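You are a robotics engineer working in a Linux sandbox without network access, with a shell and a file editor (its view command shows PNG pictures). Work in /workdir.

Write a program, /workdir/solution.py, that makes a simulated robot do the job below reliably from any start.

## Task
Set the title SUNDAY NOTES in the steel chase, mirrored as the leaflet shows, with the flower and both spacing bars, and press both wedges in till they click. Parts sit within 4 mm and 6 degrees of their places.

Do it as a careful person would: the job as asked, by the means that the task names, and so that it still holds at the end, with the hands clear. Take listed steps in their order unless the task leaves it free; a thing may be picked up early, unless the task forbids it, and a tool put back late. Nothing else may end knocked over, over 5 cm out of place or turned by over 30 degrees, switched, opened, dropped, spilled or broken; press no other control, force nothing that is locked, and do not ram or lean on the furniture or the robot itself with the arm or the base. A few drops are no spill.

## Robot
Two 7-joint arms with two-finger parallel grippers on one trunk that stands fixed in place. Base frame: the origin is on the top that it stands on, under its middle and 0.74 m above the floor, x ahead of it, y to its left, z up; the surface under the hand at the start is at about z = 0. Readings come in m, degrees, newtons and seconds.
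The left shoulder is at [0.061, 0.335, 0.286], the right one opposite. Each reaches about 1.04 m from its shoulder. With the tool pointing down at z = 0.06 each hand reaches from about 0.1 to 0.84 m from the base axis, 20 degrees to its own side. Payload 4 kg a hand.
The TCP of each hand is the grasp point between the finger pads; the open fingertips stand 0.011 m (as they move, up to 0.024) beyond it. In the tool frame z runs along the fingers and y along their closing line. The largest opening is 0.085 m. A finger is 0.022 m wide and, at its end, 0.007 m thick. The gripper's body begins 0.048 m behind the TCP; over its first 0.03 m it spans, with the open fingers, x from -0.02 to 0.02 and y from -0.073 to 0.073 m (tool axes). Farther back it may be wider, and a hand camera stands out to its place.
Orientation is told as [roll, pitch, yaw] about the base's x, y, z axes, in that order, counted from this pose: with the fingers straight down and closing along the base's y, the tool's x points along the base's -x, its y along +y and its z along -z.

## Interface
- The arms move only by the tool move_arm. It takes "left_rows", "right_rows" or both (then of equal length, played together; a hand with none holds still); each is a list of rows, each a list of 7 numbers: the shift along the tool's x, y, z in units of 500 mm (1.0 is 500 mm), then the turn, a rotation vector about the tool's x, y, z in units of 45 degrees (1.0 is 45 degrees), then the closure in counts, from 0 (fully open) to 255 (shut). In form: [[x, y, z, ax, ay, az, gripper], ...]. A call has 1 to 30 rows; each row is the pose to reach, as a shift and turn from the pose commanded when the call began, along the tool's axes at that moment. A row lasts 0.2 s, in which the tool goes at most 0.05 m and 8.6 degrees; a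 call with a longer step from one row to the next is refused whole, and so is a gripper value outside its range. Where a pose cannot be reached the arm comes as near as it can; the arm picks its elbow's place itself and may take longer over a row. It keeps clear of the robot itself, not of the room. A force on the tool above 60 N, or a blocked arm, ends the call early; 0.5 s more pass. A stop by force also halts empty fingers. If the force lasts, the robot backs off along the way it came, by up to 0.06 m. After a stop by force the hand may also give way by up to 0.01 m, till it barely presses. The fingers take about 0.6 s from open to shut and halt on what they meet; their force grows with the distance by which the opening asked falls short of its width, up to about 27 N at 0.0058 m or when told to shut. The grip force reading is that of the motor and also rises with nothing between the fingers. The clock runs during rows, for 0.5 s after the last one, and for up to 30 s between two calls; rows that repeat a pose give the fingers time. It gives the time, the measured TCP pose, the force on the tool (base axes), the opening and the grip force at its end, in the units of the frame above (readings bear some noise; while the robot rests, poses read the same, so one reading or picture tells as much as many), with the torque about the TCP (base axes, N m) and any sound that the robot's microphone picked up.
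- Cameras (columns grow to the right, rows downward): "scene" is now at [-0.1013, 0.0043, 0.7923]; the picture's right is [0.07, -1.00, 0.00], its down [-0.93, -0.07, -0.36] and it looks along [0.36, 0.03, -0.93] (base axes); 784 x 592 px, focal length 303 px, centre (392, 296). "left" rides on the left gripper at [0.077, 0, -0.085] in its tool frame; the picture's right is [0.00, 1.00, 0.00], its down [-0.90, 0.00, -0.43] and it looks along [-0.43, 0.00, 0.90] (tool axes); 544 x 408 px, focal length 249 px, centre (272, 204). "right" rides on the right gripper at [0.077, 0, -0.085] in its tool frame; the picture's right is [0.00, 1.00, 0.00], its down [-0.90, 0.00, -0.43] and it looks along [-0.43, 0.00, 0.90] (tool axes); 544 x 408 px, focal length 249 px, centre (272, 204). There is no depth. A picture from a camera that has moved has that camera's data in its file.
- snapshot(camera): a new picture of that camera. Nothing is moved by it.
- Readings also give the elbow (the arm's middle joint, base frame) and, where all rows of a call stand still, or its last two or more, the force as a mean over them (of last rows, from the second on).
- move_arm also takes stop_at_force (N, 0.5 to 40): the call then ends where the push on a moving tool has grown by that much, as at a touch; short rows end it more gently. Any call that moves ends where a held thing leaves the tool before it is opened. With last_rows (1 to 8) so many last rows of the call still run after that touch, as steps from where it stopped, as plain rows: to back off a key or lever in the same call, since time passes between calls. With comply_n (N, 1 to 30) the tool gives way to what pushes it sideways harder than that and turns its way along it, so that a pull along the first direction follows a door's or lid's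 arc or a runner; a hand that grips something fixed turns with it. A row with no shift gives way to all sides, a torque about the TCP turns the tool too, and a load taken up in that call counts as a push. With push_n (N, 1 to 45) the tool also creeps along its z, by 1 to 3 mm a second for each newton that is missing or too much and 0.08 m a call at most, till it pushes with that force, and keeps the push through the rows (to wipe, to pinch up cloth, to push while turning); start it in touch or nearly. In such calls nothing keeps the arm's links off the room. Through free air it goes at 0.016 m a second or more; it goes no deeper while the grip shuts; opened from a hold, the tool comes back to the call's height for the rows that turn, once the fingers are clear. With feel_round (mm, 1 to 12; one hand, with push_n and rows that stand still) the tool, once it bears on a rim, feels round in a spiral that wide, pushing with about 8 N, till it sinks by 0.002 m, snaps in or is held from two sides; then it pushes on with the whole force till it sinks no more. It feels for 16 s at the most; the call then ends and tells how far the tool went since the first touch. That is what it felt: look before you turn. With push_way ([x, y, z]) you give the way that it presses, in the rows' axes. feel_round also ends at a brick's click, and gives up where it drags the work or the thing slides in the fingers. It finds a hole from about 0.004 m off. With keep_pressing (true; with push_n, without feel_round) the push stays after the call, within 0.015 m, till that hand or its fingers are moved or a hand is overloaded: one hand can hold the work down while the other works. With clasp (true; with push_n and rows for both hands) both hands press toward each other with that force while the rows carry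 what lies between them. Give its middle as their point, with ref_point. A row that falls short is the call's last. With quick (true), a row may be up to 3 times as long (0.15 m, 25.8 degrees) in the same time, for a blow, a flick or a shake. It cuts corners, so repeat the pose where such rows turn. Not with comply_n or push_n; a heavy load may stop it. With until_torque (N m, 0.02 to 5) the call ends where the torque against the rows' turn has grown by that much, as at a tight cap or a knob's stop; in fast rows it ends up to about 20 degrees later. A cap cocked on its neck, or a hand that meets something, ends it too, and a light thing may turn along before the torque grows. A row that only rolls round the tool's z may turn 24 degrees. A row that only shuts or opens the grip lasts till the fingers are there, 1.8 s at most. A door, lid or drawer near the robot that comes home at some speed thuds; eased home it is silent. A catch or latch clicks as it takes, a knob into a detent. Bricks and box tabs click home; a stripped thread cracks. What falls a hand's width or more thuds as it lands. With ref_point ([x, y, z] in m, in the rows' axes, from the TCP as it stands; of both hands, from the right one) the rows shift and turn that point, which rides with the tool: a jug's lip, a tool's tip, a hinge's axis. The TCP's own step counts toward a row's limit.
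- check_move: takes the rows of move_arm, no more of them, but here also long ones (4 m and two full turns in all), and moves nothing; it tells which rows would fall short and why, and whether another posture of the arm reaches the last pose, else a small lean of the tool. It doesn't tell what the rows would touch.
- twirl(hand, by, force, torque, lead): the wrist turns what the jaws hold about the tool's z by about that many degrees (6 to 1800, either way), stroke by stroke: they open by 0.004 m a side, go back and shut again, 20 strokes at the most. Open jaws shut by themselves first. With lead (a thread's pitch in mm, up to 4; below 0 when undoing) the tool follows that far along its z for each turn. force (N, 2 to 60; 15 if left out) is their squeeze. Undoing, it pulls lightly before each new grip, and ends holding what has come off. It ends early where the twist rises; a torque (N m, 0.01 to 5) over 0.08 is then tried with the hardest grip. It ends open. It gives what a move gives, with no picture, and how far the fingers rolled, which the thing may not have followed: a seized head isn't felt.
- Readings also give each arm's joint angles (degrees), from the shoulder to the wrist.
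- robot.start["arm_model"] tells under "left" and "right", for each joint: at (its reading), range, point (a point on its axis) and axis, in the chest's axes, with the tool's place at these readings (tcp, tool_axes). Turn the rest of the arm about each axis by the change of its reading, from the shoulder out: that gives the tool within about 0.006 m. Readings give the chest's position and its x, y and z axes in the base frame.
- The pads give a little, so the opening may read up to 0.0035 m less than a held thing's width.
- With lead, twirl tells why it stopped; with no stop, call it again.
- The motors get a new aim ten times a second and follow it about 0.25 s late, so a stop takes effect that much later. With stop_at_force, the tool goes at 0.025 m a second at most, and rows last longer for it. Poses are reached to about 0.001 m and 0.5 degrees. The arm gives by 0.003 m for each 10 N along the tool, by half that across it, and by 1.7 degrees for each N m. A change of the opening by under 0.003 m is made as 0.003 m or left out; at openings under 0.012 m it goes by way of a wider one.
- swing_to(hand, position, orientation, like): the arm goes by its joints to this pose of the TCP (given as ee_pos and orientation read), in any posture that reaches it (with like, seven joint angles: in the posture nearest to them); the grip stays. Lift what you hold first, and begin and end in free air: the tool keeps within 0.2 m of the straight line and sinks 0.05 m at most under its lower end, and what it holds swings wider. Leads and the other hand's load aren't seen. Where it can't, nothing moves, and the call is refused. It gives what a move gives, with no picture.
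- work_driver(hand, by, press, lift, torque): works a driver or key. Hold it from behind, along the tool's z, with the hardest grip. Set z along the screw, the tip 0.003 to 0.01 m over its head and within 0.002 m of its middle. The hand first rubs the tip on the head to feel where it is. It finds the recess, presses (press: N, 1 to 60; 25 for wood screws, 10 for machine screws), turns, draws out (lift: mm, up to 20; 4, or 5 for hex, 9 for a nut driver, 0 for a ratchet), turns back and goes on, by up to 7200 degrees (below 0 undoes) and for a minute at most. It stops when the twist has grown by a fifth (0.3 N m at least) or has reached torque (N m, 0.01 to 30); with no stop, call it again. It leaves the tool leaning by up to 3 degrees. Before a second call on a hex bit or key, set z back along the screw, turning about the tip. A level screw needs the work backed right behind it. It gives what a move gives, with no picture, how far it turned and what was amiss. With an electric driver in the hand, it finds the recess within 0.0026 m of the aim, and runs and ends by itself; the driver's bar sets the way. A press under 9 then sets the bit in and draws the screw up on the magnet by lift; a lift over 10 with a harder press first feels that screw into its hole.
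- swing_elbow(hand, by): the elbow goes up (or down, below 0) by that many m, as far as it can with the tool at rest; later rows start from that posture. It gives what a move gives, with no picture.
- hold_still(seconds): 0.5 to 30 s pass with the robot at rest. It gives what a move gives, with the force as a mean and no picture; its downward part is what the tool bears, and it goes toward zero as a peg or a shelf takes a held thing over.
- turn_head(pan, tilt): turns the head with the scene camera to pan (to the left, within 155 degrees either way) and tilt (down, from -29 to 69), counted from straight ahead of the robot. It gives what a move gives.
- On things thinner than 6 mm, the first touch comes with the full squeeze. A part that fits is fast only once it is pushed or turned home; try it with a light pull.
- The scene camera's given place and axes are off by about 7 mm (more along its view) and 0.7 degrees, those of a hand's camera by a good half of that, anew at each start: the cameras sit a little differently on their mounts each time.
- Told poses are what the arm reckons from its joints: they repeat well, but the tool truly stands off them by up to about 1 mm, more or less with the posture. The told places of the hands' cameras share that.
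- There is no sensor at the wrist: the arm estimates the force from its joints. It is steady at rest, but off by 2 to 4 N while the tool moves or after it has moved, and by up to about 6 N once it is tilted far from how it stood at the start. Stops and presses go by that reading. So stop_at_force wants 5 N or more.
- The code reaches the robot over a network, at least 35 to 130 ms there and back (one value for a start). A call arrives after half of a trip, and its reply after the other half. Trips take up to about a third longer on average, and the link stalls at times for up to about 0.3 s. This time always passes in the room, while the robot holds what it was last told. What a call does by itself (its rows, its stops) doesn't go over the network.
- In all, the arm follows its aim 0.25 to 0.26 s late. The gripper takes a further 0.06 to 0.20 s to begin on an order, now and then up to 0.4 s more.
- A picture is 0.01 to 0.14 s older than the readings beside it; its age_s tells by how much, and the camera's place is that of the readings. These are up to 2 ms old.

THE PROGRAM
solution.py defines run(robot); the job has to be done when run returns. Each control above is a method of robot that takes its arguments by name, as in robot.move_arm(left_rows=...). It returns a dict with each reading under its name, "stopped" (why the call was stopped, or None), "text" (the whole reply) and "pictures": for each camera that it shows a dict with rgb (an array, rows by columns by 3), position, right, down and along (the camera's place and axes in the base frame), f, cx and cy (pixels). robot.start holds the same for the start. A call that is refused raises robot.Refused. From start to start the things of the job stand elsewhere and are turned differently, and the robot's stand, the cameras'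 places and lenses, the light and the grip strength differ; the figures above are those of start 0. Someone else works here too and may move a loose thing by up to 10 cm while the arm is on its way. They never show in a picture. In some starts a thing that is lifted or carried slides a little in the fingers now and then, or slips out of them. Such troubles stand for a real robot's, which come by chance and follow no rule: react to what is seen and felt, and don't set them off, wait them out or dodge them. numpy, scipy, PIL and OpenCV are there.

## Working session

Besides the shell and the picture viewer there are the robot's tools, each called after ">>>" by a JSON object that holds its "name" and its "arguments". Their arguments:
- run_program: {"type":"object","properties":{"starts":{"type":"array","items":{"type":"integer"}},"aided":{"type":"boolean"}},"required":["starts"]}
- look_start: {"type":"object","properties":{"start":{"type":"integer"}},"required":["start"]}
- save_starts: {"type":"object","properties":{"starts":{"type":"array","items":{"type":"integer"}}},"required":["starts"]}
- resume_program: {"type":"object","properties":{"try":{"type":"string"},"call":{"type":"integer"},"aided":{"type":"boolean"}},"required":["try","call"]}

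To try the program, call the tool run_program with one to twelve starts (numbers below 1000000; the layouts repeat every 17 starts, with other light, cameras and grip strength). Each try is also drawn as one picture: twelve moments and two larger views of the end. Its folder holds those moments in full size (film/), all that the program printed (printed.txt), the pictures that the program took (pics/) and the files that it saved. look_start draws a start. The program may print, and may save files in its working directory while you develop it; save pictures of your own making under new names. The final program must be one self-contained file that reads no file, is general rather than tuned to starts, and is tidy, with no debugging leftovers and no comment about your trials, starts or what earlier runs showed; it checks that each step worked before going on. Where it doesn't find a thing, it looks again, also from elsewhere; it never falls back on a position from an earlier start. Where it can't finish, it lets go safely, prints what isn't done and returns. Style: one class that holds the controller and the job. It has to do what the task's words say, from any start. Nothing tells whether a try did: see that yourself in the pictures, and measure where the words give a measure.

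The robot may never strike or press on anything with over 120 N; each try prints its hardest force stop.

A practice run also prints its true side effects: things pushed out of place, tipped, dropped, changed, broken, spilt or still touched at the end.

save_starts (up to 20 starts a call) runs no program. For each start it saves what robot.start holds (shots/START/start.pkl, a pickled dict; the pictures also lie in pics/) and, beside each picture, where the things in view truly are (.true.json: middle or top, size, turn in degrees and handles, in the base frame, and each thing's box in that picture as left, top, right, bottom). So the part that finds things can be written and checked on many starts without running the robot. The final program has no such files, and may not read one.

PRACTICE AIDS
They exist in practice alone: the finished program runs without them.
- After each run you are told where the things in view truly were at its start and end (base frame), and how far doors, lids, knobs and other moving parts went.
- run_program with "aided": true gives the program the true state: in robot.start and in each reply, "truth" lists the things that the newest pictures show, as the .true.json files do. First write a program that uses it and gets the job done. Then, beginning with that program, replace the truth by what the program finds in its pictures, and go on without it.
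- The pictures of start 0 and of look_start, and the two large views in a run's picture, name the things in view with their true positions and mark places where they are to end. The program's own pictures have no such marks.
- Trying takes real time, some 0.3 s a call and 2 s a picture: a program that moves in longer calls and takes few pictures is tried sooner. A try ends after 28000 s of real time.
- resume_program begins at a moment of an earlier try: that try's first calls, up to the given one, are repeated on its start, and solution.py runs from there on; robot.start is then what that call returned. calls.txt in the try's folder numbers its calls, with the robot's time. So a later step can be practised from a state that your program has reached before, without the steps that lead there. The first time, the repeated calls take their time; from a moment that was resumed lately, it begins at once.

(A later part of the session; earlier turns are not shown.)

```bash
cd /workdir && cat src/c_plan.py && cat src/d_vision.py
```

```text
# ---------------------------------------------------------------- places and grasps

def slots():
    """Kind and pose (chase frame) of every part, in the leaflet's order."""
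    places, wedges = [], []
    for letters, y in zip(ROWS, (POCKET[1] - 0.016, POCKET[1] - 0.066)):
        x = POCKET[0]
        for kind in letters:
            places.append((kind, shift(x - HALF_SIZES[kind][0], y, FLOOR + HALF_SIZES[kind][2])))
            x -= 2 * HALF_SIZES[kind][0]
        places.append(('bar', shift(0, y - 0.025, FLOOR + HALF_SIZES['bar'][2])))
        wedges.append(('wedge', shift((x - POCKET[0]) / 2, y, FLOOR + HALF_SIZES['wedge'][2])))
    return places + wedges


SLOTS = slots()
HOVER = shift(z=-0.045)
STANDOFFS = [shift(x, y, -0.085) for x, y in ((-0.015, 0.04), (-0.015, -0.04), (0.02, 0.04), (0.02, -0.04), (0, 0))]
QUARTER_TURNS = frame(np.round(Rotation.create_group('O').as_matrix()))


def corners_of(kind, pose):
    return mapped(pose, grid(np.linspace(-1, 1, 7), (-1, 1), (-1, 1)) * HALF_SIZES[kind])


def grounded(kind, pose, table=0.0):
    """The pose, lifted if it would put a corner of the part into the table."""
    return shift(z=max(0, table - corners_of(kind, pose)[:, 2].min())) @ pose


def distance_to(part, new):
    """How far the middle of a new part lies outside a known one."""
    return gap(new.pose[None, :3, 3], 0, [(part.pose, HALF_SIZES[part.kind], 0)])


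def face_up(part):
    return part.pose[2, 2] > 0.7


def grasps_on(kind, box, leans, low, limit=0.011, cost=0.0):
    """Grasps that close along the y axis of a frame in a part, with the fingers leaning to point along its x axis.

    The fingers' lowest corner is `low` above the part's bottom, and their tips no farther than `limit` along x.
    """
    half = np.abs(box[:3, :3].T) @ HALF_SIZES[kind]
    for lean in leans:
        dip = FINGER_WIDTH / 2 * np.sin(np.radians(lean))
        tips = box @ shift(min(dip, limit), 0, low - half[2] + abs(dip)) @ turn('y', -lean)
        for spin in (0, 180):
            pose = tips @ turn('z', spin) @ FINGERS_DOWN @ shift(z=-tip_reach(2 * half[1]))
            yield Record(pose=pose, width=2 * half[1], box=box, cost=cost + abs(lean) / 40)


def setting_grasps(kind, slot):
    """Grasps with which the fingers stay clear of the rim and of the neighbours when a part goes into its slot."""
    grasps = []
    for lean in (0, 10, -10, 20, -20):
        if kind == 'bar':
            grasps += grasps_on(kind, np.eye(4), [lean], BAR_GRIP, 0.00022 * min(lean, 5) - 0.0735, abs(lean) / 40)
        else:
            low = 0.019 if kind == 'wedge' else 0.013 if slot[1, 3] > 0 else 0.0148
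            grasps += grasps_on(kind, np.eye(4), [lean], low, HALF_SIZES[kind][0] - FINGER_WIDTH / 2 - 0.001)
    return grasps


def moving_grasps(kind, pose):
    """Grasps for taking a part from where it lies to somewhere better, askew ones included."""
    grasps = []
    for box in QUARTER_TURNS[np.argsort(-(pose @ QUARTER_TURNS)[:, 2, 2])[:4]]:
        half = np.abs(box[:3, :3].T) @ HALF_SIZES[kind]
        if half[1] < 0.03:
            deep = max(LOWEST_TIPS, 2 * half[2] - 0.016)
            grasps += grasps_on(kind, box, (0, 15, 30, 45, 60), deep)
            grasps += grasps_on(kind, box, (0, 15), 2 * half[2] - 0.007, cost=0.6)
            for skew in (12, -12, 24, -24):
                for grasp in grasps_on(kind, box, (45, 60), deep, cost=1 + abs(skew) / 12):
                    grasp.pose = box @ turn('z', skew) @ inv(box) @ grasp.pose
                    grasps.append(grasp)
    return grasps


def rolling_grasps(kind, pose):
    """Grasps with which a part can be rolled by a quarter turn, towards standing face up."""
    grasps = []
    for box in QUARTER_TURNS[np.argsort(-(pose @ QUARTER_TURNS)[:, 2, 2])[:4]]:
        half = np.abs(box[:3, :3].T) @ HALF_SIZES[kind]
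        if half[1] < 0.03 and (box[2, 0] < -0.5 or (box[2, 2] < -0.5 and abs(box[1, 1]) > 0.5)):
            for lean in (35, 55):
                limit = half[0] - LOWEST_TIPS - FINGER_WIDTH / 2 * np.cos(np.radians(lean))
                grasps += grasps_on(kind, box, [lean], LOWEST_TIPS, limit)
    return grasps


def squared(part_in_tool):
    """How a part lies in the hand once the fingers have centred it and turned it parallel to themselves."""
    across = part_in_tool[:3, np.abs(part_in_tool[1, :3]).argmax()]
    rot = Rotation.align_vectors([(0, np.sign(across[1]), 0)], [across])[0].as_matrix()
    return frame(rot @ part_in_tool[:3, :3], part_in_tool[:3, 3] * (1, 0, 1))


def way_in(kind):
    """A part's way into its slot (slot frame): down at some distance, then against the far and the right side."""
    if kind == 'wedge':
        return [shift(z=0.03), shift(z=0.024), shift(z=0.001)]
    if kind != 'bar':
        return [shift(*place) for place in 0.001 * np.array([
            (-5, -4, 33), (-5, -4, 20), (-5, -4, 1), (-5, 1.2, 1), (1.8, 0.5, 1), (0.5, 0.2, 0.8)])]

    def lying(x, y, left, right):
        slope = np.degrees(np.arcsin((left - right) / 153))
        return shift(*0.001 * np.array([x, y, (left + right) / 2])) @ turn('y', slope)

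    return [lying(-4, -4, 36, 36), lying(-4, -4, 26, 26), lying(-4, -4, 16, 16), lying(-4, 0.3, 16, 16),
            lying(-4, -0.2, 16, 0), lying(1.5, -0.2, 15, 0), lying(1.8, -0.2, 6.5, 0)]


# ---------------------------------------------------------------- pictures

def make_view(picture):
    rot = Rotation.from_matrix(np.transpose([picture['right'], picture['down'], picture['along']])).as_matrix()
    logs = np.log(cv2.GaussianBlur(picture['rgb'].astype(np.float32), (0, 0), 0.7) + 5)
    return Record(pose=frame(rot, picture['position']), f=picture['f'], logs=logs, cover=[], tones={},
                  centre=np.array([picture['cx'], picture['cy']]) - 0.5, size=np.array(logs.shape[1::-1]))


def tone(view, name):
    if name not in view.tones:
        view.tones[name] = view.logs @ np.float32(TONES[name])
    return view.tones[name]


def project(view, points):
    local = (points - view.pose[:3, 3]) @ view.pose[:3, :3]
    return local[..., :2] / np.maximum(local[..., 2:], 1e-3) * view.f + view.centre


def ground(view, pixels, height):
    """Where the rays through some pixels come down to a given height."""
    flat = (np.asarray(pixels) - view.centre) / view.f
    rays = flat @ view.pose[:3, :2].T + view.pose[:3, 2]
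    return view.pose[:3, 3] + rays * (height - view.pose[2, 3]) / np.minimum(rays[..., 2:], -1e-3)


def sample(image, pixels):
    return map_coordinates(image, [pixels[..., 1], pixels[..., 0]], order=1, mode='nearest')


def visible(view, points, boxes=()):
    """Which points lie in the picture, hidden neither by the robot nor by one of the boxes."""
    pixels, eye = project(view, points), view.pose[:3, 3]
    seen = ((pixels > 2) & (pixels < view.size - 3)).all(-1)
    for pose, half, rounding in [*view.cover, *boxes]:
        start, ray = (eye - pose[:3, 3]) @ pose[:3, :3], (points - eye) @ pose[:3, :3] + 1e-12
        middle, width = -start / ray, np.add(half, rounding) / np.abs(ray)
        enter, leave = (middle - width).max(-1), (middle + width).min(-1)
        seen &= (enter > leave) | (enter > 0.995) | (leave < 0)
    return seen


def table_colour(view, points, boxes=()):
    """The commonest colour at some points of the table."""
    pixels = np.round(project(view, points[visible(view, points, boxes)])).astype(int)
    logs = view.logs[pixels[:, 1], pixels[:, 0]]
    hues = logs - logs.mean(1, keepdims=True)
    alike = norm(hues[:, None] - hues[::max(1, len(hues) // 100)], axis=2) < 0.05
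    return np.median(logs[alike[:, alike.sum(0).argmax()]], 0)


def rectangle(low, high, height=0.0):
    return np.array([(low[0], low[1], height), (high[0], low[1], height),
                     (high[0], high[1], height), (low[0], high[1], height)])


def along(segments, spacing, margin=0.1):
    """Points and directions along line segments."""
    points, ways = [], []
    for start, end in segments:
        count = max(1, int(round(norm(end - start) / spacing)))
        points.append(start + np.outer(margin + (1 - 2 * margin) * (np.arange(count) + 0.5) / count, end - start))
        ways.append(np.tile(unit(end - start), (count, 1)))
    return np.concatenate(points), np.concatenate(ways)


def around(corners, spacing):
    return along(zip(corners, np.roll(corners, -1, 0)), spacing)


def silhouette(view, pose, corners):
    """The corners of a convex body that bound it in a view, counter-clockwise as seen."""
    pixels = project(view, mapped(pose, corners)).astype(np.float32)
    return corners[cv2.convexHull(pixels, clockwise=True, returnPoints=False)[:, 0]]


def find_edges(view, pose, name, points, ways, reach):
    """For model points, the nearby picture edges where a tone is higher on the left: pixels, normals, strengths."""
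    pixels = project(view, mapped(pose, points))
    tangents = unit(project(view, mapped(pose, points + 1e-4 * ways)) - pixels)
    normals = tangents[:, ::-1] * (1, -1)
    steps = np.arange(-reach - 1.5, reach + 1.51, 0.5)
    lines = pixels[:, None] + normals[:, None] * steps[:, None]
    strip = np.float32(lines[:, :, None] + tangents[:, None, None] * [[-1], [0], [1]]).reshape(len(lines), -1, 2)
    logs = cv2.remap(view.logs, strip, None, cv2.INTER_LINEAR, borderMode=cv2.BORDER_REPLICATE)
    logs = logs.reshape(len(lines), -1, 3, 3).mean(2)
    profile, rows = logs @ TONES[name], np.arange(len(lines))[:, None]
    slope = profile[:, 2:] - profile[:, :-2]
    rough = (slope * (1 - 0.3 * (steps[1:-1] / reach) ** 2))[:, 2:-2].argmax(1)[:, None] + 2
    colours = np.exp(logs)
    change = colours[:, 2:] - colours[:, :-2]
    steepness = (change * change[rows, rough]).sum(-1)
    best = rough - 2 + steepness[rows, np.clip(rough + np.arange(-2, 3), 1, slope.shape[1] - 2)].argmax(1)[:, None]
    before, peak, after = steepness[rows, np.clip(best + np.arange(-1, 2), 0, slope.shape[1] - 1)].T
    fine = np.clip(0.25 * (before - after) / np.minimum(before - 2 * peak + after, -1e-9), -0.5, 0.5)
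    return pixels + normals * (steps[best[:, 0] + 1] + fine)[:, None], normals, slope[rows, rough][:, 0]


def fit_edges(views, model, pose, sigma, reaches, boxes=(), prior=None, pivot=np.eye(4)):
    """Moves a model till its edges lie on those in the pictures.

    model(view, pose) lists (tone, points, directions); sigma tells how far the pose may stray from the prior, along
    and about the axes of a pivot in the model. Returns the pose and the share of the points in sight that fit.
    """
    prior = pose if prior is None else prior
    for reach in reaches:
        sets, total = [], 0
        for view in views:
            for name, points, ways in model(view, pose):
                seen = visible(view, mapped(pose, points), boxes)
                if not seen.any():
                    continue
                pixels, normals, strength = find_edges(view, pose, name, points[seen], ways[seen], reach)
                clear = strength > WEAKEST_EDGE
                sets.append((view, points[seen][clear], pixels[clear], normals[clear]))
                total += seen.sum()
        if total < 8:
            return pose, 0.0
        for _ in range(3):
            trials = np.concatenate([[pose], pose @ PROBES])
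            misses = np.concatenate([((project(view, mapped(trials, points)) - pixels) * normals).sum(-1)
                                     for view, points, pixels, normals in sets], 1)
            strays = offset(prior @ pivot, trials @ pivot) / sigma
            weights = 1 / np.sqrt(1 + (misses[0] / max(0.5, reach / 4)) ** 2) / max(1.0, reach / 3)
            errors = np.concatenate([misses * weights, strays], 1)
            pose = pose @ nudge(-1e-5 * np.linalg.lstsq((errors[1:] - errors[0]).T, errors[0], rcond=None)[0])
    return pose, (np.abs(misses[0]) < 1.0).sum() / total


PROBES = nudge(1e-5 * np.eye(6))
WEAKEST_EDGE = 0.025


def camera_mount(view):
    """A hand camera's true place on the tool, from how it sees the open gripper."""
    points, ways = along(np.concatenate([GRIPPER_EDGES[:, ::-1], GRIPPER_EDGES * (1, -1, 1)]), 0.001)
    view = Record(**{**vars(view), 'pose': CAMERA_MOUNT, 'cover': []})
    normals = unit(project(view, points + 1e-4 * ways) - project(view, points))[:, ::-1] * (3, -3)
    shifts = grid(*[np.arange(-0.0135, 0.014, 0.0015)] * 3)
    pixels = project(view, points[::2] + shifts[:, None])
    dark = cv2.GaussianBlur(tone(view, 'dark'), (0, 0), 1.3)
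    contrast = np.clip(sample(dark, pixels + normals[::2]) - sample(dark, pixels - normals[::2]), -0.5, 0.7)
    pose, share = fit_edges([view], lambda *_: [('dark', points, ways)], shift(*shifts[contrast.mean(1).argmax()]),
                            np.array([0.005] * 3 + [0.006] * 3), (5, 3, 2, 2), prior=np.eye(4))
    return inv(pose) @ CAMERA_MOUNT, share


def chase_edges(view, pose):
    body = np.concatenate([rectangle(np.negative(OUTSIDE), OUTSIDE, height) for height in (0, RIM)])
    return [('blue', *around(silhouette(view, pose, body), 0.004)),
            ('dark', *around(rectangle(np.negative(POCKET), POCKET, RIM), 0.004)),
            *[('red', *around(rectangle(*mark, RIM), 0.004)) for mark in RED_MARKS]]


def find_chase(view):
    """The chase in a wide view: a dark grey rectangle on the table's colour, with red marks at one end."""
    places = grid(np.arange(-0.1, 1.0, 0.004), np.arange(-0.8, 0.8, 0.004), [0.01]).reshape(-1, 400, 3)
    blue, light = (sample(tone(view, name), project(view, places)) for name in ('blue', 'light'))
    seen = visible(view, places)
    steel = np.float32(seen & (blue > 0.12) & (light < -0.2))
    table = np.float32(seen & (np.abs(blue) < 0.12) & (light > -0.5))
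    patch = grid(*[np.arange(-32, 33) * 0.004] * 2, [0]).reshape(65, 65, 3)
    best = (0, None)
    for yaw in range(0, 180, 6):
        beyond = (np.abs(mapped(turn('z', -yaw), patch)[..., :2]) - OUTSIDE).max(-1)
        inner, outer = np.float32(beyond < 0), np.float32((beyond > 0.004) & (beyond < 0.02))
        score = cv2.filter2D(steel, -1, inner / inner.sum()) * cv2.filter2D(table, -1, outer / outer.sum())
        if score.max() > best[0]:
            best = score.max(), shift(*places.reshape(-1, 3)[score.argmax(), :2]) @ turn('z', yaw)
    if best[0] < 0.3:
        return None
    sigma = np.array([0.01, 0.01, 0.002, 0.003, 0.003, 0.1])
    guesses = best[1] @ frame(at=grid(*[np.arange(-0.018, 0.02, 0.006)] * 2, [0]))
    pose, share = max((fit_edges([view], chase_edges, guess, sigma, (4, 2)) for guess in guesses), key=lambda fit: fit[1])
    marks = np.concatenate([around(rectangle(*mark, RIM), 0.004)[0] for mark in RED_MARKS])
    pose = max(pose, pose @ turn('z', 180),
               key=lambda twin: sample(tone(view, 'red'), project(view, mapped(twin, marks))).mean())
    pose, share = fit_edges([view], chase_edges, pose, sigma, (3, 2))
    return pose if share > 0.5 else None


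def find_leaflet(view, chase):
    """The pose of the middle of the leaflet's lower edge; its y axis points behind the leaflet."""
    lean = turn('x', 90 - LEAFLET_LEAN)
    points, ways = around(mapped(lean, rectangle((-LEAFLET_WIDTH / 2, 0), (LEAFLET_WIDTH / 2, LEAFLET_LENGTH))), 0.02)
    inward = 0.008 * np.cross(lean[:3, 2], ways)
    guesses = grid(np.arange(-0.25, 0.25, 0.008), np.arange(0.1, 0.4, 0.008), [0], np.arange(-30, 31, 3))
    poses = chase @ frame(at=guesses[:, :3]) @ turn('z', guesses[:, 3])
    inside, outside = (sample(tone(view, 'paper'), project(view, mapped(poses, points + side * inward)))
                       for side in (1, -1))
    score = np.clip(inside - outside, -0.2, 0.4).mean(1)
    return fit_edges([view], lambda *_: [('paper', points, ways)], poses[score.argmax()],
                     np.array([0.02, 0.02, 0.002, 0.01, 0.01, 0.1]), (4, 3, 2))
```

```bash
cd /workdir && cat src/d_vparts.py && cat src/a_headglyphs.py | cut -c1-160 | head -12
```

```text
# ---------------------------------------------------------------- finding parts

def colour_of(kind):
    return {'bar': 'blue', 'wedge': 'red'}.get(kind, 'wood')


@cache
def body(kind):
    """Corners of a part; those of a block without its raised sign."""
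    half = HALF_SIZES[kind]
    top, bottom = (rectangle(-half, half, side * half[2]) for side in (1, -1))
    if kind == 'wedge':
        return np.concatenate([top, bottom + (0, 0, CHAMFER[2]), bottom - np.sign(bottom) * (*CHAMFER[:2], 0)])
    return np.concatenate([top - (0, 0, RELIEF * (kind != 'bar')), bottom])


@cache
def sign_of(kind):
    """A block's sign: points and directions along its outline, and the block's face at 10 and 1 pixels a millimetre."""
    loops = [np.array([point.split(',') for point in loop.split()], int) for loop in OUTLINES[kind].split('/')]
    face = np.full((10 * WIDTHS[kind], 320), 255, np.uint8)
    cv2.fillPoly(face, [loop[:, ::-1] + (160, 5 * WIDTHS[kind]) for loop in loops], 0)
    small = cv2.resize(np.float32(face), None, fx=0.1, fy=0.1, interpolation=cv2.INTER_AREA)
    corners = [np.c_[1e-4 * loop, np.full(len(loop), HALF_SIZES[kind][2])] for loop in loops]
    sides = [side for loop in corners for side in zip(loop, np.roll(loop, -1, 0)) if norm(side[1] - side[0]) > 0.0012]
    points, ways = along(sides, 0.0015)
    return Record(points=points, ways=ways, face=face, small=cv2.GaussianBlur(small, (3, 3), 0))


def part_edges(kind):
    def model(view, pose):
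        edges = [(colour_of(kind), *around(silhouette(view, pose, body(kind)), 0.004 if kind == 'bar' else 0.002))]
        eye = (inv(pose) @ view.pose)[:3, 3]
        if kind in OUTLINES and unit(eye)[2] > 0.4:
            points, ways = sign_of(kind).points, sign_of(kind).ways
            facing = (np.cross(ways, (0, 0, 1)) * (eye - points)).sum(1) > 0
            edges.append(('red' if kind == '*' else 'dark', points - np.outer(facing, (0, 0, RELIEF)), ways))
        return edges
    return model


def looseness(pose, rise, tilt):
    """How far a resting part may stray along and about its own axes."""
    upright = np.abs(pose[2, :3]) > 0.7
    return np.concatenate([np.where(upright, rise, 0.006), np.where(upright, 0.3, tilt)])


def fit_part(views, kind, pose, sigma, boxes=(), starts=((0, 0, 0),), pivot=np.eye(4)):
    """A part's pose from its edges and the share of them that fit, the best of some shifted first guesses."""
    reach = max(3, round(0.003 * views[0].f / norm(views[0].pose[:3, 3] - pose[:3, 3])))
    fits = [fit_edges(views, part_edges(kind), shift(*start) @ pose, sigma, (reach, 3, 2, 2), boxes, pose, pivot)
            for start in starts]
    return max(fits, key=lambda fit: round(fit[1], 1))


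def levelled(kind, pose):
    """The pose without tilts that are too small to tell."""
    least = {'bar': (0.0013, 0.003, 0.003), 'wedge': 0.002 if abs(pose[2, 2]) < 0.7 else 0.01}.get(kind, 0.0013)
    up = np.where(np.abs(pose[2, :3]) * HALF_SIZES[kind] < least, 0, pose[2, :3])
    return pose @ frame(Rotation.align_vectors([pose[2, :3]], [up])[0].as_matrix())


def resting(kind, rot, place):
    """The pose of a part that lies on the table or on a board, turned as given."""
    return frame(rot[..., :3, :3], (place[0], place[1], BOARD / 2 + np.abs(rot[2, :3]) @ HALF_SIZES[kind]))


def read_sign(view, place):
    """The likeliest kinds and poses of a block that stands upright near a place."""
    patch = 0.001 * grid(np.arange(-32, 33), np.arange(-35, 36), [0])
    poses = shift(place[0], place[1], 0.024) @ turn('z', np.arange(0, 360, 10))
    images = np.float32(sample(tone(view, 'light'), project(view, mapped(poses, patch)))).reshape(-1, 65, 71)
    guesses = []
    for kind in OUTLINES:
        face = sign_of(kind).small
        scores = np.array([cv2.matchTemplate(image, face, cv2.TM_CCOEFF_NORMED) for image in images])
        scores = scores[:18] if kind in REVERSIBLE else scores
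        for _ in range(3):
            yaw, *corner = np.unravel_index(scores.argmax(), scores.shape)
            middle = 0.001 * (corner + (np.array(face.shape) - (65, 71)) / 2)
            guesses.append((scores.max(), kind, poses[yaw] @ shift(*middle, -0.0105)))
            scores[np.arange(yaw - 3, yaw + 4) % len(scores)] = 0
    guesses.sort(key=lambda guess: -guess[0])
    return [(kind, pose) for score, kind, pose in guesses[:5] if score > max(0.4, guesses[0][0] - 0.12)]


def sign_match(view, kind, pose):
    """The correlation between a picture and the look of a block's face."""
    half = HALF_SIZES[kind]
    points = grid(*[np.arange(0.0004 - size, size - 0.0003, 0.0004) for size in half[:2]], [half[2] - RELIEF])
    points = points[visible(view, mapped(pose, points))]
    if len(points) < 1000:
        return 0.0
    rays = (inv(pose) @ view.pose)[:3, 3] - points
    places = points + half + np.multiply.outer(np.linspace(0, RELIEF, 4), rays / np.maximum(rays[:, 2:], 1e-3))
    expected = sample(sign_of(kind).face, 1e4 * places[..., 1::-1]).min(0)
    return np.nan_to_num(np.corrcoef(expected, sample(tone(view, 'light'), project(view, mapped(pose, points))))[0, 1])


def in_sight(view, kind, pose, boxes=()):
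    """The share of a part that a view would show, and none if it looks at it too flatly."""
    points = mapped(pose, grid(np.linspace(-1, 1, 5), (-1, 0, 1), (-1, 1)) * HALF_SIZES[kind])
    return visible(view, points, boxes).mean() * (unit(view.pose[:3, 3] - pose[:3, 3])[2] > 0.55)


def shadow(view, chart, kind, pose):
    """The polygon that a part covers on the chart of the table, in its cells."""
    places = ground(view, project(view, mapped(pose, body(kind))), CHART_HEIGHT)
    return cv2.convexHull(np.float32(mapped(inv(chart), places)[:, 1::-1] / CHART_CELL))[:, 0]


def match_outline(view, chart, votes, kind, place):
    """The likeliest poses of a part whose colour shows near a place; votes is 1 for that colour and -1 for others."""
    reach = 65 if kind == 'bar' else 26
    middle = mapped(inv(chart), [place])[0, 1::-1] / CHART_CELL
    window = cv2.getRectSubPix(votes, (2 * reach + 1, 2 * reach + 1), tuple(middle))
    guesses = []
    for side in RESTING_SIDES[kind]:
        for yaw in range(0, 180, 4 if kind == 'bar' else 10):
            pose = resting(kind, turn('z', yaw) @ turn(*side), place)
            corners = shadow(view, chart, kind, pose)
            low = np.floor(corners.min(0))
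            stamp = np.zeros(np.minimum(corners.max(0) - low + 2, 2 * reach).astype(int)[::-1], np.float32)
            cv2.fillConvexPoly(stamp, np.int32(np.round(16 * (corners - low))), 1, shift=4)
            _, score, _, corner = cv2.minMaxLoc(cv2.matchTemplate(window, stamp, cv2.TM_CCORR))
            slide = (corner + middle - reach - low)[::-1] * CHART_CELL
            guesses.append((score, side, yaw, shift(*chart[:3, :2] @ slide) @ pose))
    guesses.sort(key=lambda guess: -guess[0])
    chosen = []
    for score, side, yaw, pose in guesses:
        new = all(side != taken[0] or abs((yaw - taken[1] + 90) % 180 - 90) > 45 for taken in chosen)
        if new and guesses[0][0] - score <= 0.4 * abs(guesses[0][0]):
            chosen.append((side, yaw, pose))
    return [pose for *_, pose in chosen]


def inkiness(view, pose, points, boxes=()):
    """How much some points of a block look like its sign rather than like wood or the table."""
    points = mapped(pose, points)
    pixels = project(view, points[visible(view, points, boxes)])
    dark, wood, red = (sample(tone(view, name), pixels) for name in ('dark', 'wood', 'red'))
    return np.mean(((dark > 0.3) & (wood < 0.1)) | (red > 0.6)) if len(pixels) > 10 else 0.15


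def judged(view, kind, pose, boxes):
    """A guess at a part, fitted to a view: its pose, whether it fits and is sure, and how good the view was."""
    pose, share = fit_part([view], kind, pose, looseness(pose, 0.002, 0.02 if kind == 'wedge' else 0.1), boxes)
    match = sign_match(view, kind, pose) if kind in OUTLINES else share
    sight = view.pose[:3, 3] - pose[:3, 3]
    part = Record(kind=kind, pose=pose, fits=share > 0.55 and match > 0.7, merit=match + share / 4,
                  quality=view.f / norm(sight) * unit(sight)[2] ** 2)
    part.sure = part.fits and in_sight(view, kind, pose, boxes) > 0.85
    part.merit += 0.15 * (kind == 'bar' and face_up(part))
    part.merit -= (kind == 'wedge') * (0.15 * (pose[2, 2] < -0.7) + 0.08 * (abs(pose[2, 1]) > 0.7))
    if kind == 'block':
        face = 0.001 * grid(np.arange(-6, 7, 2), np.arange(-10, 11, 2), [10.7])
        part.merit += inkiness(view, pose, face, [(pose @ shift(z=-0.002), HALF_SIZES[kind] - (0, 0, 0.002), 0)])
        part.sure &= part.quality > CLOSE_LOOK and inkiness(view, frame(at=pose[:3, 3]), face * (1, 0.6, 1)) < 0.2
    return part


def identify(view, chart, votes, kind, place, boxes):
    """The part that shows near a place."""
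    if view.f / norm(view.pose[:3, 3] - place) < LEAST_SCALE:
        return Record(kind=kind, pose=match_outline(view, chart, votes, kind, place)[0], sure=False, quality=0)
    if kind == 'block':
        fits = [fit for fit in (judged(view, *guess, boxes) for guess in read_sign(view, place)) if fit.fits]
        if fits:
            return max(fits, key=lambda fit: fit.merit)
    poses = match_outline(view, chart, votes, kind, place)
    if kind != 'bar':
        poses += [pose @ turn('x', 180) for pose in poses if abs(pose[2, 2]) < 0.5]
    return max((judged(view, kind, pose, boxes) for pose in poses), key=lambda fit: fit.merit)


def blobs(mask):
    """The connected pieces of a mask, largest first, each as the indices of its cells."""
    _, labels, stats, _ = cv2.connectedComponentsWithStats(mask)
    cells = np.argwhere(labels)
    order = 1 + np.argsort(-stats[1:, cv2.CC_STAT_AREA])
    return [cells[labels[tuple(cells.T)] == label] for label in order[:40]]


def colour_masks(view, places, seen):
    """Which cells of the chart show a block, a wedge or a bar."""
    pixels = np.float32(project(view, places))
    wood, red, blue = (cv2.remap(tone(view, name), pixels, None, cv2.INTER_LINEAR) for name in ('wood', 'red', 'blue'))
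    tinted, reddish = seen & (red < 0.55) & (wood > 1.4 * red), np.uint8(seen & (red > 0.55))
    near_wood = cv2.dilate(np.uint8(tinted & (wood > 0.22)), np.ones((15, 15)))
    wooden = near_wood * (tinted & (wood > 0.12))
    for cells in blobs(reddish):
        if len(cells) * CHART_CELL ** 2 < FLOWER_AREA:
            wooden[tuple(cells.T)], reddish[tuple(cells.T)] = 1, 0
    wooden = cv2.morphologyEx(wooden, cv2.MORPH_CLOSE, cv2.getStructuringElement(cv2.MORPH_ELLIPSE, (9, 9)))
    wooden = cv2.morphologyEx(wooden, cv2.MORPH_OPEN, np.ones((5, 5)))
    for cells in blobs(wooden):
        if cells.min() < 10 or (wooden.shape - cells).min() < 10:
            wooden[tuple(cells.T)] = 0
    return {'wedge': reddish, 'block': wooden, 'bar': np.uint8(seen & (blue > 0.65))}


def find_parts(view, chase, boxes, known=()):
    """All parts that show on the table, except in or behind some boxes; known parts are left out too."""
    chart = chase @ shift(*TABLE[0], CHART_HEIGHT)
    places = mapped(chart, grid(*[np.arange(0, high - low, CHART_CELL) for low, high in zip(*TABLE)], [0]))
    places = places.reshape(int(np.ceil((TABLE[1][0] - TABLE[0][0]) / CHART_CELL)), -1, 3)
    marks = [(chase @ shift(*np.mean(mark, 0), RIM), (*np.ptp(mark, axis=0) / 2, 0), 0.004) for mark in RED_MARKS]
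    coarse = places[1::3, 1::3]
    seen = visible(view, coarse, [*boxes, *marks]) & (unit(view.pose[:3, 3] - coarse)[..., 2] > 0.4)
    seen = cv2.erode(cv2.resize(np.uint8(seen), places.shape[1::-1], interpolation=cv2.INTER_NEAREST), None) > 0
    masks, parts = colour_masks(view, places, seen), []

    def strike(part):
        corners = np.int32(np.round(shadow(view, chart, part.kind, part.pose)))
        for mask in masks.values():
            cv2.fillConvexPoly(mask, corners, 0)
            cv2.polylines(mask, [corners], True, 0, 3)

    for part in known:
        strike(part)
    for kind, mask in masks.items():
        for _ in range(20):
            cells = next(iter(blobs(mask)), [])
            if len(cells) * CHART_CELL ** 2 < LEAST_AREA[kind]:
                break
            cell = cells[norm(cells - cells.mean(0), axis=1).argmin()]
            votes = np.float32(seen * (2.0 * mask - 1))
            parts.append(identify(view, chart, votes, kind, places[tuple(cell)], boxes))
            strike(parts[-1])
            cv2.circle(mask, cell[::-1].tolist(), 4, 0, -1)
    return parts

# Outlines of the raised signs as seen from above, in tenths of a millimetre; holes follow after a slash.
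OUTLINES = {
    'S': '4,132 -18,130 -45,117 -68,87 -79,86 -79,77 -79,38 -74,35 -29,35 -26,62 -9,76 11,75 21,64 24,52 16,38 -45,14 '
         '-60,-2 -70,-19 -76,-42 -75,-73 -63,-102 -44,-120 -24,-129 -4,-132 18,-130 45,-117 68,-87 79,-86 79,-77 '
         '79,-38 74,-35 29,-35 26,-62 9,-76 -11,-75 -21,-64 -24,-52 -16,-38 45,-14 60,2 70,19 76,42 75,73 63,102 '
         '44,120 24,129',
    'U': '-97,132 -101,126 -101,83 -83,80 -83,-35 -77,-66 -66,-91 -48,-114 -21,-130 12,-132 36,-123 59,-104 76,-69 '
         '83,-35 83,80 101,83 101,129 92,132 18,131 14,128 15,86 17,81 32,81 35,74 35,-40 27,-63 12,-73 -5,-76 -26,-66 '
         '-35,-40 -35,74 -32,81 -17,81 -15,86 -14,128 -18,131',
    'N': '109,130 68,131 43,130 -38,-23 -44,11 -44,80 -25,83 -25,126 -30,131 -108,131 -108,83 -93,79 -91,74 -91,-131 '
         '-44,-131 21,-9 39,20 43,14 43,-78 26,-82 26,-131 108,-131 108,-84 91,-81 91,79 109,83',
```

```bash
cd /workdir && cat src/e_class.py && cat src/f_see.py
```

```text
class Typesetter:
    """The controller of both arms, and the job."""

    def __init__(self, robot):
        self.robot, self.state = robot, robot.start
        self.arms = {hand: arm_model(robot.start, hand) for hand in HANDS}
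        self.aim = {hand: self.tool(hand) for hand in HANDS}
        self.opening = {hand: self.state[hand + '_grip_width'] for hand in HANDS}
        self.load = dict.fromkeys(HANDS)
        self.busy, self.resting = set(HANDS), {hand: self.joints(hand) for hand in HANDS}
        self.lenses, self.mounts, self.colours, self.camera_offsets = {}, {}, {}, {hand: [] for hand in HANDS}
        self.chase = self.scene_chase = self.leaflet = self.overview = None
        self.chases, self.parts, self.tried = {}, [], []
        self.seated = self.clicks = self.detours = self.mishaps = 0

    # ------------------------------------------------------------ controls

    def call(self, name, **arguments):
        reply = getattr(self.robot, name)(**arguments)
        self.state = {**self.state, **reply}
        self.clicks += any(sound in str(reply.get('heard')) for sound in ('snap', 'click'))
        return self.state['stopped']

    def tool(self, hand):
        rot = Rotation.from_euler('xyz', self.state[hand + '_orientation'], degrees=True).as_matrix()
        return frame(rot, self.state[hand + '_ee_pos']) @ FINGERS_DOWN

    def joints(self, hand):
        return np.array(self.state[hand + '_joint angles'])

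    def rows(self, hand, poses):
        steps = offset(self.aim[hand], np.array(poses))
        for before, spin in zip(steps[:, 3:], steps[1:, 3:]):
            spin[:] = min(spin, spin - 2 * np.pi * unit(spin), key=lambda vector: norm(vector - before))
        steps /= [0.5] * 3 + [np.pi / 4] * 3
        closure = int(round(255 * np.clip(1 - self.opening[hand] / FULL_OPENING, 0, 1)))
        return {hand + '_rows': [[*map(float, step), closure] for step in steps]}

    def move(self, hand, corners, step=0.04, **options):
        """Moves the tool straight from pose to pose. Returns why it did not get there, or None."""
        poses = [self.aim[hand]]
        for corner in corners:
            distance, angle = apart(poses[-1], corner)
            poses.extend(between(poses[-1], corner, int(np.ceil(max(distance / step, angle / 7.5, 1e-3)))))
        for first in range(1, len(poses), 20):
            batch = poses[first:first + 20]
            stopped = self.call('move_arm', **self.rows(hand, batch), **options)
            distance, angle = apart(batch[-1], self.tool(hand))
            if stopped or distance > 0.005 or angle > 3:
                self.aim[hand] = self.tool(hand)
                return stopped or 'the arm fell short'
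            self.aim[hand] = between(batch[-1], self.tool(hand), 5)[0]
        return None

    def go(self, hand, corners, **options):
        stopped = self.move(hand, corners, **options)
        if stopped:
            raise RuntimeError(stopped)

    def set_opening(self, hand, opening):
        if abs(opening - self.opening[hand]) > 0.001:
            self.opening[hand] = opening
            self.call('move_arm', **self.rows(hand, [self.aim[hand]] * 2))

    def swing(self, hand, stops):
        """Goes by the joints through some postures, in short pieces so that the way is known."""
        for stop in stops:
            start = self.joints(hand)
            pieces = int(np.abs(stop - start)[:6].max() // 50) + 1
            for joints in np.linspace(start, stop, pieces + 1)[1:]:
                pose = forward(self.arms[hand], joints)[0]
                angles = Rotation.from_matrix((pose @ FINGERS_DOWN)[:3, :3]).as_euler('xyz', degrees=True)
                stopped = self.call('swing_to', hand=hand, position=pose[:3, 3].tolist(),
                                    orientation=angles.tolist(), like=joints.tolist())
                self.aim[hand] = self.tool(hand)
                if stopped or np.abs(self.joints(hand) - joints).max() > 20:
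                    raise RuntimeError(stopped or 'the arm took another posture')

    # ------------------------------------------------------------ free space

    def arm_boxes(self, hand, margin=0.0):
        """An arm as it stands while it is not at work."""
        tool, points, _ = forward(self.arms[hand], self.resting[hand])
        return [rod(points[1], points[3], 0.055 + margin), rod(points[3], points[5], 0.05 + margin),
                rod(points[5], mapped(tool, [(0, 0, -0.16)])[0], 0.045 + margin),
                (tool @ shift(0.02, 0, -0.075), (0.075, 0.075, 0.095), margin)]

    def trunk_boxes(self):
        columns = [rod(arm.points[1] * (1, 1, 0), arm.points[1], 0.05) for arm in self.arms.values()]
        return [*columns, (shift(z=0.02), (0.02, 0.02, 0.005), 0.028), (shift(z=0.09), (0.07, 0.02, 0.01), 0.012),
                rod((0, 0, 0.05), (-0.15, 0, 0.75), 0.02), (shift(-0.13, 0, 0.8), (0.03, 0.03, 0.03), 0.05)]

    def room_boxes(self):
        """The walls behind and left of the table, and the leaflet with its stand."""
        boxes = [(self.chase @ shift(y=TABLE[1][1] + 0.5), (3, 0.5, 3), 0.02),
                 (self.chase @ shift(x=TABLE[0][0] - 0.55), (0.5, 3, 3), 0.02)]
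        if self.leaflet is not None:
            sheet = self.leaflet @ turn('x', 90 - LEAFLET_LEAN) @ shift(0, LEAFLET_LENGTH / 2, -0.002)
            boxes += [(sheet, (LEAFLET_WIDTH / 2, LEAFLET_LENGTH / 2, 0.002), 0.008),
                      (self.leaflet @ shift(0, 0.15, 0.11), (LEAFLET_WIDTH / 2, 0.04, 0.11), 0.008)]
        return boxes

    def tall_boxes(self, hand):
        return [*self.trunk_boxes(), *self.room_boxes(), *self.arm_boxes(other(hand), 0.02)]

    def part_boxes(self, skip=None):
        parts = [*self.parts, *self.seated_parts()]
        return [(part.pose, HALF_SIZES[part.kind], 0) for part in parts if part is not skip]

    def rim_boxes(self):
        middle, half = np.add(OUTSIDE, POCKET) / 2, np.subtract(OUTSIDE, POCKET) / 2
        boxes = [(shift(side * middle[0], 0, RIM / 2), (half[0], OUTSIDE[1], RIM / 2)) for side in (-1, 1)]
        boxes += [(shift(0, side * middle[1], RIM / 2), (OUTSIDE[0], half[1], RIM / 2)) for side in (-1, 1)]
        boxes += [(shift(side * (OUTSIDE[0] + 0.01), 0, 0.004), (0.01, 0.01, 0.004)) for side in (-1, 1)]
        return [(self.chase @ pose, half, 0) for pose, half in boxes]

    def shape(self, hand):
        """The hand as it is now, with what it holds."""
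        return shape_of(self.opening[hand], self.load[hand])

    def hand_gap(self, hand, tools, shape, skip=None):
        centres = mapped(tools, shape.centres)
        boxes = [*self.tall_boxes(hand), *self.rim_boxes(), *self.part_boxes(skip)]
        return np.minimum(gap(centres, shape.radii, boxes), (centres[..., 2] - shape.radii).min(-1) - BOARD)

    def way_gap(self, hand, tools, shape, skip=None):
        """The least room for a hand along a way; a load also has to stay over the table."""
        room = self.hand_gap(hand, tools, shape, skip).min()
        if shape.loaded:
            places = (inv(self.chase) @ tools)[..., :2, 3]
            room = min(room, (places - TABLE[0]).min(), (TABLE[1] - places).min())
        return room

    def arm_gap(self, hand, joints):
        return gap(*arm_spheres(self.arms[hand], joints), self.tall_boxes(hand))

    def free_postures(self, hand, pose):
        joints = postures(self.arms[hand], pose)
        return joints[self.arm_gap(hand, joints) > 0.005] if len(joints) else joints

    # ------------------------------------------------------------ ways through the air

    def sweeps(self, hand, start, goal, shape):
        """Tool paths from pose to pose, as corners, the best first. A load stays low and beside the chase if it can."""
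        first, last = raised(start, shape), raised(goal, shape)
        quaternion = Rotation.from_matrix(last[:3, :3] @ first[:3, :3].T).as_quat(canonical=True)
        short = np.degrees(2 * np.arctan2(quaternion[2], quaternion[3]))
        middle, shoulder = (first[:3, 3] + last[:3, 3]) / 2, self.arms[hand].points[1]
        vias = [middle, shoulder + 0.45 * unit((middle - shoulder) * (1, 1, 0) + (0.05, 0, 0)),
                *mapped(self.chase, [(0, 0, 0), (0, -0.14, 0), (-0.18, -0.04, 0), (0.18, -0.04, 0)])]
        paths, costs = [], []
        for yaw, via, rise, steady in product((short, short - np.copysign(360, short)), vias, (0, 0.04, 0.15), (1, 0)):
            shares = np.linspace(0, 1, 7) if steady else np.clip(np.linspace(-0.25, 1.25, 7), 0, 1)
            turns = turn('z', yaw * shares) @ first @ nudge(np.outer(shares, offset(first, turn('z', -yaw) @ last)))
            ends, via = (first[:3, 3], last[:3, 3]), np.array([*via[:2], middle[2]])
            places = [*np.linspace(ends[0], via, 3, endpoint=False), *np.linspace(via, ends[1], 4)] if steady \
                else [ends[0], *[via] * 5, ends[1]]
            corners = raised(frame(turns[:, :3, :3], places), shape, CARRY_HEIGHT + rise)
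            paths.append([start, *corners, goal])
            over_chase = gap(via[None], 0, [(self.chase, (*OUTSIDE, 1), 0)]) < 0.02
            costs.append(norm(np.subtract(ends, via), axis=1).sum() + abs(yaw) / 900 + 0.05 * (not steady)
                         + 2 * rise + shape.loaded * (6 * rise + 0.08 * over_chase))
        return np.array(paths)[np.argsort(costs)]

    def routes(self, hand, joints, corners, shape, skip=None):
        """Clear tool paths from the first of some poses to the second, from where the arm can go on through the rest.

        Yields the corners of each whole path, and the posture at its end.
        """
        paths = self.sweeps(hand, *corners[:2], shape)
        paths = np.concatenate([paths, np.tile(np.reshape(corners[2:], (-1, 4, 4)), (len(paths), 1, 1, 1))], 1)
        for batch in (paths[:6], paths[6:]):
            tools = between(batch[:, :-1], batch[:, 1:], 4).reshape(len(batch), -1, 4, 4)
            courses, fine = track(self.arms[hand], joints, tools)
            for index in np.flatnonzero(fine):
                if self.arm_gap(hand, courses[index, 4:]).min() > 0 \
                        and self.way_gap(hand, tools[index, 4:28], shape, skip) > 0.002 \
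                        and self.way_gap(hand, tools[index, 28:32], shape, skip) > 0:
                    yield batch[index], courses[index, -1]

    def possible(self, hand, corners):
        """Whether the robot itself finds that it can go through some poses, the first being where it is."""
        poses = between(corners[:-1], corners[1:], min(3, 30 // (len(corners) - 1))).reshape(-1, 4, 4)
        return hand + ' hand would fall short' not in self.robot.check_move(**self.rows(hand, poses))

    def sweep_to(self, hand, goal, onward=(), suits=None):
        """Goes to a pose along a tool path. Tells if it could."""
        routes = self.routes(hand, self.joints(hand), [self.aim[hand], goal, *onward], self.shape(hand))
        for corners, joints in islice(routes, 4):
            if (suits is None or suits(joints)) and self.possible(hand, corners):
                self.go(hand, corners[1:9], step=0.03 if self.load[hand] else 0.04)
                return True
        return False

    def joint_way(self, hand, start, ends):
        """Postures that lead clear of everything from one posture to one of some others, or None."""
        arm, shape, chance = self.arms[hand], self.shape(hand), np.random.default_rng(self.mishaps)
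        arm_room = min(0, self.arm_gap(hand, start) - 0.003)
        hand_room = min(0.004, self.way_gap(hand, forward(arm, start)[0], shape) - 0.002)

        def clear(first, second):
            joints = np.linspace(first, second, int(np.abs(first - second).max() // 3) + 3)[1:]
            return self.arm_gap(hand, joints).min() > arm_room \
                and self.way_gap(hand, forward(arm, joints)[0], shape) > hand_room

        for end in ends:
            if clear(start, end):
                return [end]
        trees = [[start]], [[end] for end in ends]
        for attempt in range(200 if len(ends) else 0):
            shares = chance.dirichlet((1, 1, 1), 7).T
            via = (shares * (start, ends[attempt % len(ends)], PARKED)).sum(0) + chance.normal(0, 5 + attempt / 8, 7)
            via = np.clip(via, *arm.limits.T)
            if not clear(via, via):
                continue
            links = [next((way for way in sorted(tree, key=lambda way: effort(way[-1], via))[:3]
                           if clear(way[-1], via)), None) for tree in trees]
            if all(links):
                return [*links[0][1:], via, *links[1][::-1]]
            for tree, link in zip(trees, links):
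                if link:
                    tree.append([*link, via])
        return None

    def swing_to_any(self, hand, ends):
        """Lifts the hand and goes by the joints to one of some postures. Tells if it could."""
        for height in (0.14, CARRY_HEIGHT + 0.02, CARRY_HEIGHT):
            lift = between(self.aim[hand], raised(self.aim[hand], self.shape(hand), height), 4)
            course, fine = track(self.arms[hand], self.joints(hand), lift[None])
            if fine[0] and self.way_gap(hand, lift[1:], self.shape(hand)) > 0.004:
                break
        stops = self.joint_way(hand, course[0, -1], ends)
        if stops:
            if apart(self.aim[hand], lift[-1])[0] > 0.002:
                self.move(hand, lift[-1:])
            self.swing(hand, stops)
        return bool(stops)

    def swing_over(self, hand, goal, onward=(), suits=None):
        """Goes by the joints to above a pose, and then down to it. Tells if it could."""
        arm = self.arms[hand]
        for height in (0.12, CARRY_HEIGHT):
            top = raised(goal, self.shape(hand), height)
            seeds = self.free_postures(hand, top)
            if not len(seeds) or self.way_gap(hand, between(goal, top, 4), self.shape(hand)) < 0:
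                continue
            corners = np.array([top, top, goal, *onward])
            tools = between(corners[:-1], corners[1:], 4).reshape(-1, 4, 4)
            courses, fine = track(arm, seeds, np.tile(tools, (len(seeds), 1, 1, 1)))
            courses = courses[fine & (self.arm_gap(hand, courses).min(1) > 0)]
            order = np.argsort(effort(self.joints(hand), courses[:, 3]) + strain(arm, courses[:, 3]))
            ends = (course[3] for course in courses[order[:8]] if suits is None or suits(course[-1]))
            if self.swing_to_any(hand, list(islice(ends, 3))):
                if not self.possible(hand, corners[1:]):
                    return False
                self.go(hand, [goal])
                return True
        return False

    def travel(self, hand, goal, onward=(), suits=None):
        """Brings the tool to a pose from which it can go on through some more, into a posture that suits."""
        self.park(other(hand))
        self.busy.add(hand)
        return self.sweep_to(hand, goal, onward, suits) or self.swing_over(hand, goal, onward, suits)

    def park(self, hand):
        """Folds an arm up high over its own shoulder."""
        if hand in self.busy:
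            roll = np.clip(self.joints(hand)[6], -120, 120)
            ends = [PARKED + (inward, 0, 0, 0, 0, 0, roll) for inward in (-15, 0, 15, 30)]
            yaw = yaw_of(self.aim[hand] @ FINGERS_DOWN)
            middle = shift(0.4, self.arms[hand].points[1, 1] / 2, 0.2) @ turn('z', yaw) @ FINGERS_DOWN
            if not (self.swing_to_any(hand, ends) or self.sweep_to(hand, middle) and self.swing_to_any(hand, ends)):
                raise RuntimeError(f'the {hand} arm has no clear way up')
            self.busy.discard(hand)
            self.resting[hand] = self.joints(hand)

    # ------------------------------------------------------------ looking

    def view(self, camera, picture=None):
        """A new picture, with the camera's true place, what of the robot hides it, and colours against the table's."""
        if picture is None:
            self.call('snapshot', camera=camera)
            picture = self.state['pictures'][camera]
        view = make_view(picture)
        self.lenses[camera] = {'f': view.f, 'centre': view.centre, 'size': view.size}
        if camera == 'scene':
            view.cover = [*self.trunk_boxes()[:-1], *self.arm_boxes('left'), *self.arm_boxes('right')]
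        else:
            view.tool = view.pose @ inv(CAMERA_MOUNT)
            self.camera_offsets[camera].append(self.tool(camera)[:3, 3] - view.tool[:3, 3])
            view.tool[:3, 3] += np.mean(self.camera_offsets[camera], 0)
            if camera not in self.mounts:
                self.mounts[camera] = camera_mount(view)[0]
            view.pose = view.tool @ self.mounts[camera]
            opening = self.load[camera].width if self.load[camera] else self.state[camera + '_grip_width']
            view.cover = [*self.trunk_boxes(), *gripper_boxes(view.tool, opening)]
        if camera not in self.colours:
            if self.chase is None:
                self.colours[camera] = table_colour(view, grid(np.arange(0, 0.55, 0.015), np.arange(-0.3, 0.3, 0.015), [0]))
            else:
                self.colours[camera] = table_colour(view, self.table_points(0.015), self.room_boxes())
        view.logs, view.tones = view.logs - self.colours[camera], {}
        return view

    def table_points(self, spacing):
        return mapped(self.chase, grid(*[np.arange(low + spacing, high, spacing) for low, high in zip(*TABLE)], [0]))

    def sight_chase(self, hand):
        """Looks at the whole chase with a hand, whose own errors then go into its idea of where the chase is."""
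        view = self.look_at('bar', self.chase @ shift(z=0.01), (0.2, 0.24, 0.28), [hand])
        found = view and find_chase(view)
        if found is None or apart(found, self.chase)[0] > 0.06 or apart(found, self.chase)[1] > 10:
            raise RuntimeError(f'the {hand} hand does not find the chase')
        self.chase = self.chases[hand] = self.fit_chase(view, found, 0.004)
        return view

    def fit_chase(self, view, pose, lengthwise, boxes=()):
        """The chase's pose in a view, near a given one; `lengthwise` tells how far it may stray along x."""
        sigma = np.array([lengthwise, 0.002, 0.0003, 0.002, 0.002, 0.02])
        pose, share = fit_edges([view], chase_edges, pose, sigma, (3, 3, 2, 2), [*self.part_boxes(), *boxes])
        if share < 0.3:
            raise RuntimeError('the chase does not show where it should')
        return frame(at=pose[:3, 3]) @ turn('z', yaw_of(pose))

    def notice(self, view):
        """Brings the list of loose parts up to date with a picture."""
        boxes = self.room_boxes()
        found, old = find_parts(view, self.chase, boxes, self.seated_parts()), list(self.parts)
        for new in sorted(found, key=lambda part: not part.sure):
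            alike = [part for part in (old if new.sure else self.parts) if colour_of(part.kind) == colour_of(new.kind)]
            twin = min(alike, key=lambda part: distance_to(part, new), default=None)
            if twin is None or distance_to(twin, new) > (0.004 if twin.sure and new.sure else 0.022):
                self.parts.append(Record(**vars(new), looks=0))
                continue
            old = [part for part in old if part is not twin]
            if twin.kind == 'wedge' and twin.sure and abs(twin.pose[2, 2]) > 0.7 and 'merit' in vars(new):
                same = judged(view, 'wedge', twin.pose, boxes)
                new = same if same.fits and same.merit > new.merit - 0.35 else new
            if (new.sure, 1.25 * new.quality) >= (twin.sure, twin.quality):
                vars(twin).update(vars(new))
        hiding = [*boxes, *[(part.pose, HALF_SIZES[part.kind], 0) for part in [*found, *self.seated_parts()]]]
        for part in old:
            poses = [shift(*step) @ part.pose for step in grid(*[(-0.012, 0.012)] * 2, [0])]
            near = view.f / norm(view.pose[:3, 3] - part.pose[:3, 3]) > LEAST_SCALE
            if min(in_sight(view, part.kind, pose, boxes) for pose in poses) > 0.9:
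                if near and part.kind in OUTLINES and part.sure and judged(view, part.kind, part.pose, boxes).fits:
                    continue
                if near or (part.sure and in_sight(view, part.kind, part.pose, hiding) > 0.9):
                    self.parts = [kept for kept in self.parts if kept is not part]

    def look_at(self, kind, pose, distances=(0.17, 0.22), hands=HANDS):
        """Brings a hand's camera over a thing, as straight above it as may be. Returns the view, or None."""
        yaw, lean, slant, distance = grid(np.arange(0, 360, 30), (0, 15, -15, 30, -30, 45, 60), (8, 22, 33), distances).T
        sight = distance[:, None] * np.c_[-np.sin(np.radians(slant)), 0 * slant, np.cos(np.radians(slant))]
        tools = frame(at=pose[:3, 3]) @ turn('z', yaw) @ FINGERS_DOWN @ turn('y', lean) \
            @ frame(at=-CAMERA_MOUNT[:3, 3] - sight)
        costs = ((lean - slant) / 25) ** 2 + np.abs(lean) / 60 + 8 * distance + slant / 60
        choices = []
        for hand in hands:
            clear = self.hand_gap(hand, tools, shape_of(FULL_OPENING)) > 0.012
            fine = (index for index in np.argsort(costs) if clear[index] and len(self.free_postures(hand, tools[index]))
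                    and self.would_show(hand, tools[index], kind, pose))
            choices += [(costs[index] + self.toil(hand, tools[index]), hand, index) for index in islice(fine, 30)]
        for _, hand, index in sorted(choices)[:10]:
            self.opening[hand] = FULL_OPENING
            if self.travel(hand, tools[index]):
                return self.view(hand)
        return None

    def would_show(self, hand, tool, kind, pose):
        view = Record(pose=tool @ CAMERA_MOUNT, **self.lenses[hand], cover=gripper_boxes(tool, FULL_OPENING))
        boxes = [*self.trunk_boxes(), *self.room_boxes()]
        return all(in_sight(view, kind, shift(*step) @ pose, boxes) > 0.9 for step in grid(*[(-0.008, 0.008)] * 2, [0]))

    def examine(self, part):
        """Takes a close look at a part; another one, if that has not helped before."""
        part.looks += 1
        distances = ((0.17, 0.22), (0.2, 0.26), (0.15,))[part.looks % 3 - 1]
        view = self.look_at(part.kind, part.pose, distances) or self.look_at('block', part.pose)
        if view:
            self.notice(view)

    def survey(self):
        """Looks over the table with the head, both arms being out of the way."""
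        for hand in HANDS:
            self.park(hand)
        view = self.view('scene')
        view.pose = self.chase @ inv(self.scene_chase) @ view.pose
        self.notice(view)
        return view

    def comb(self):
        """Looks over the whole table with the hands' cameras, one place at a time, the least seen first."""
        places = mapped(self.chase, grid(np.arange(-0.6, 0.61, 0.15), np.arange(-0.28, 0.36, 0.12), [0.01]))
        while len(places):
            hidden = ~visible(self.overview, places, self.room_boxes())
            place = places[(norm(places - self.chase[:3, 3], axis=1) - 0.3 * hidden).argmin()]
            view = self.look_at('block', shift(*place), (0.26, 0.3))
            left = norm(places - place, axis=1) > 0.01
            if view:
                self.notice(view)
                left &= np.array([in_sight(view, 'bar', shift(*spot)) < 1 for spot in places])
                yield
            places = places[left]
```

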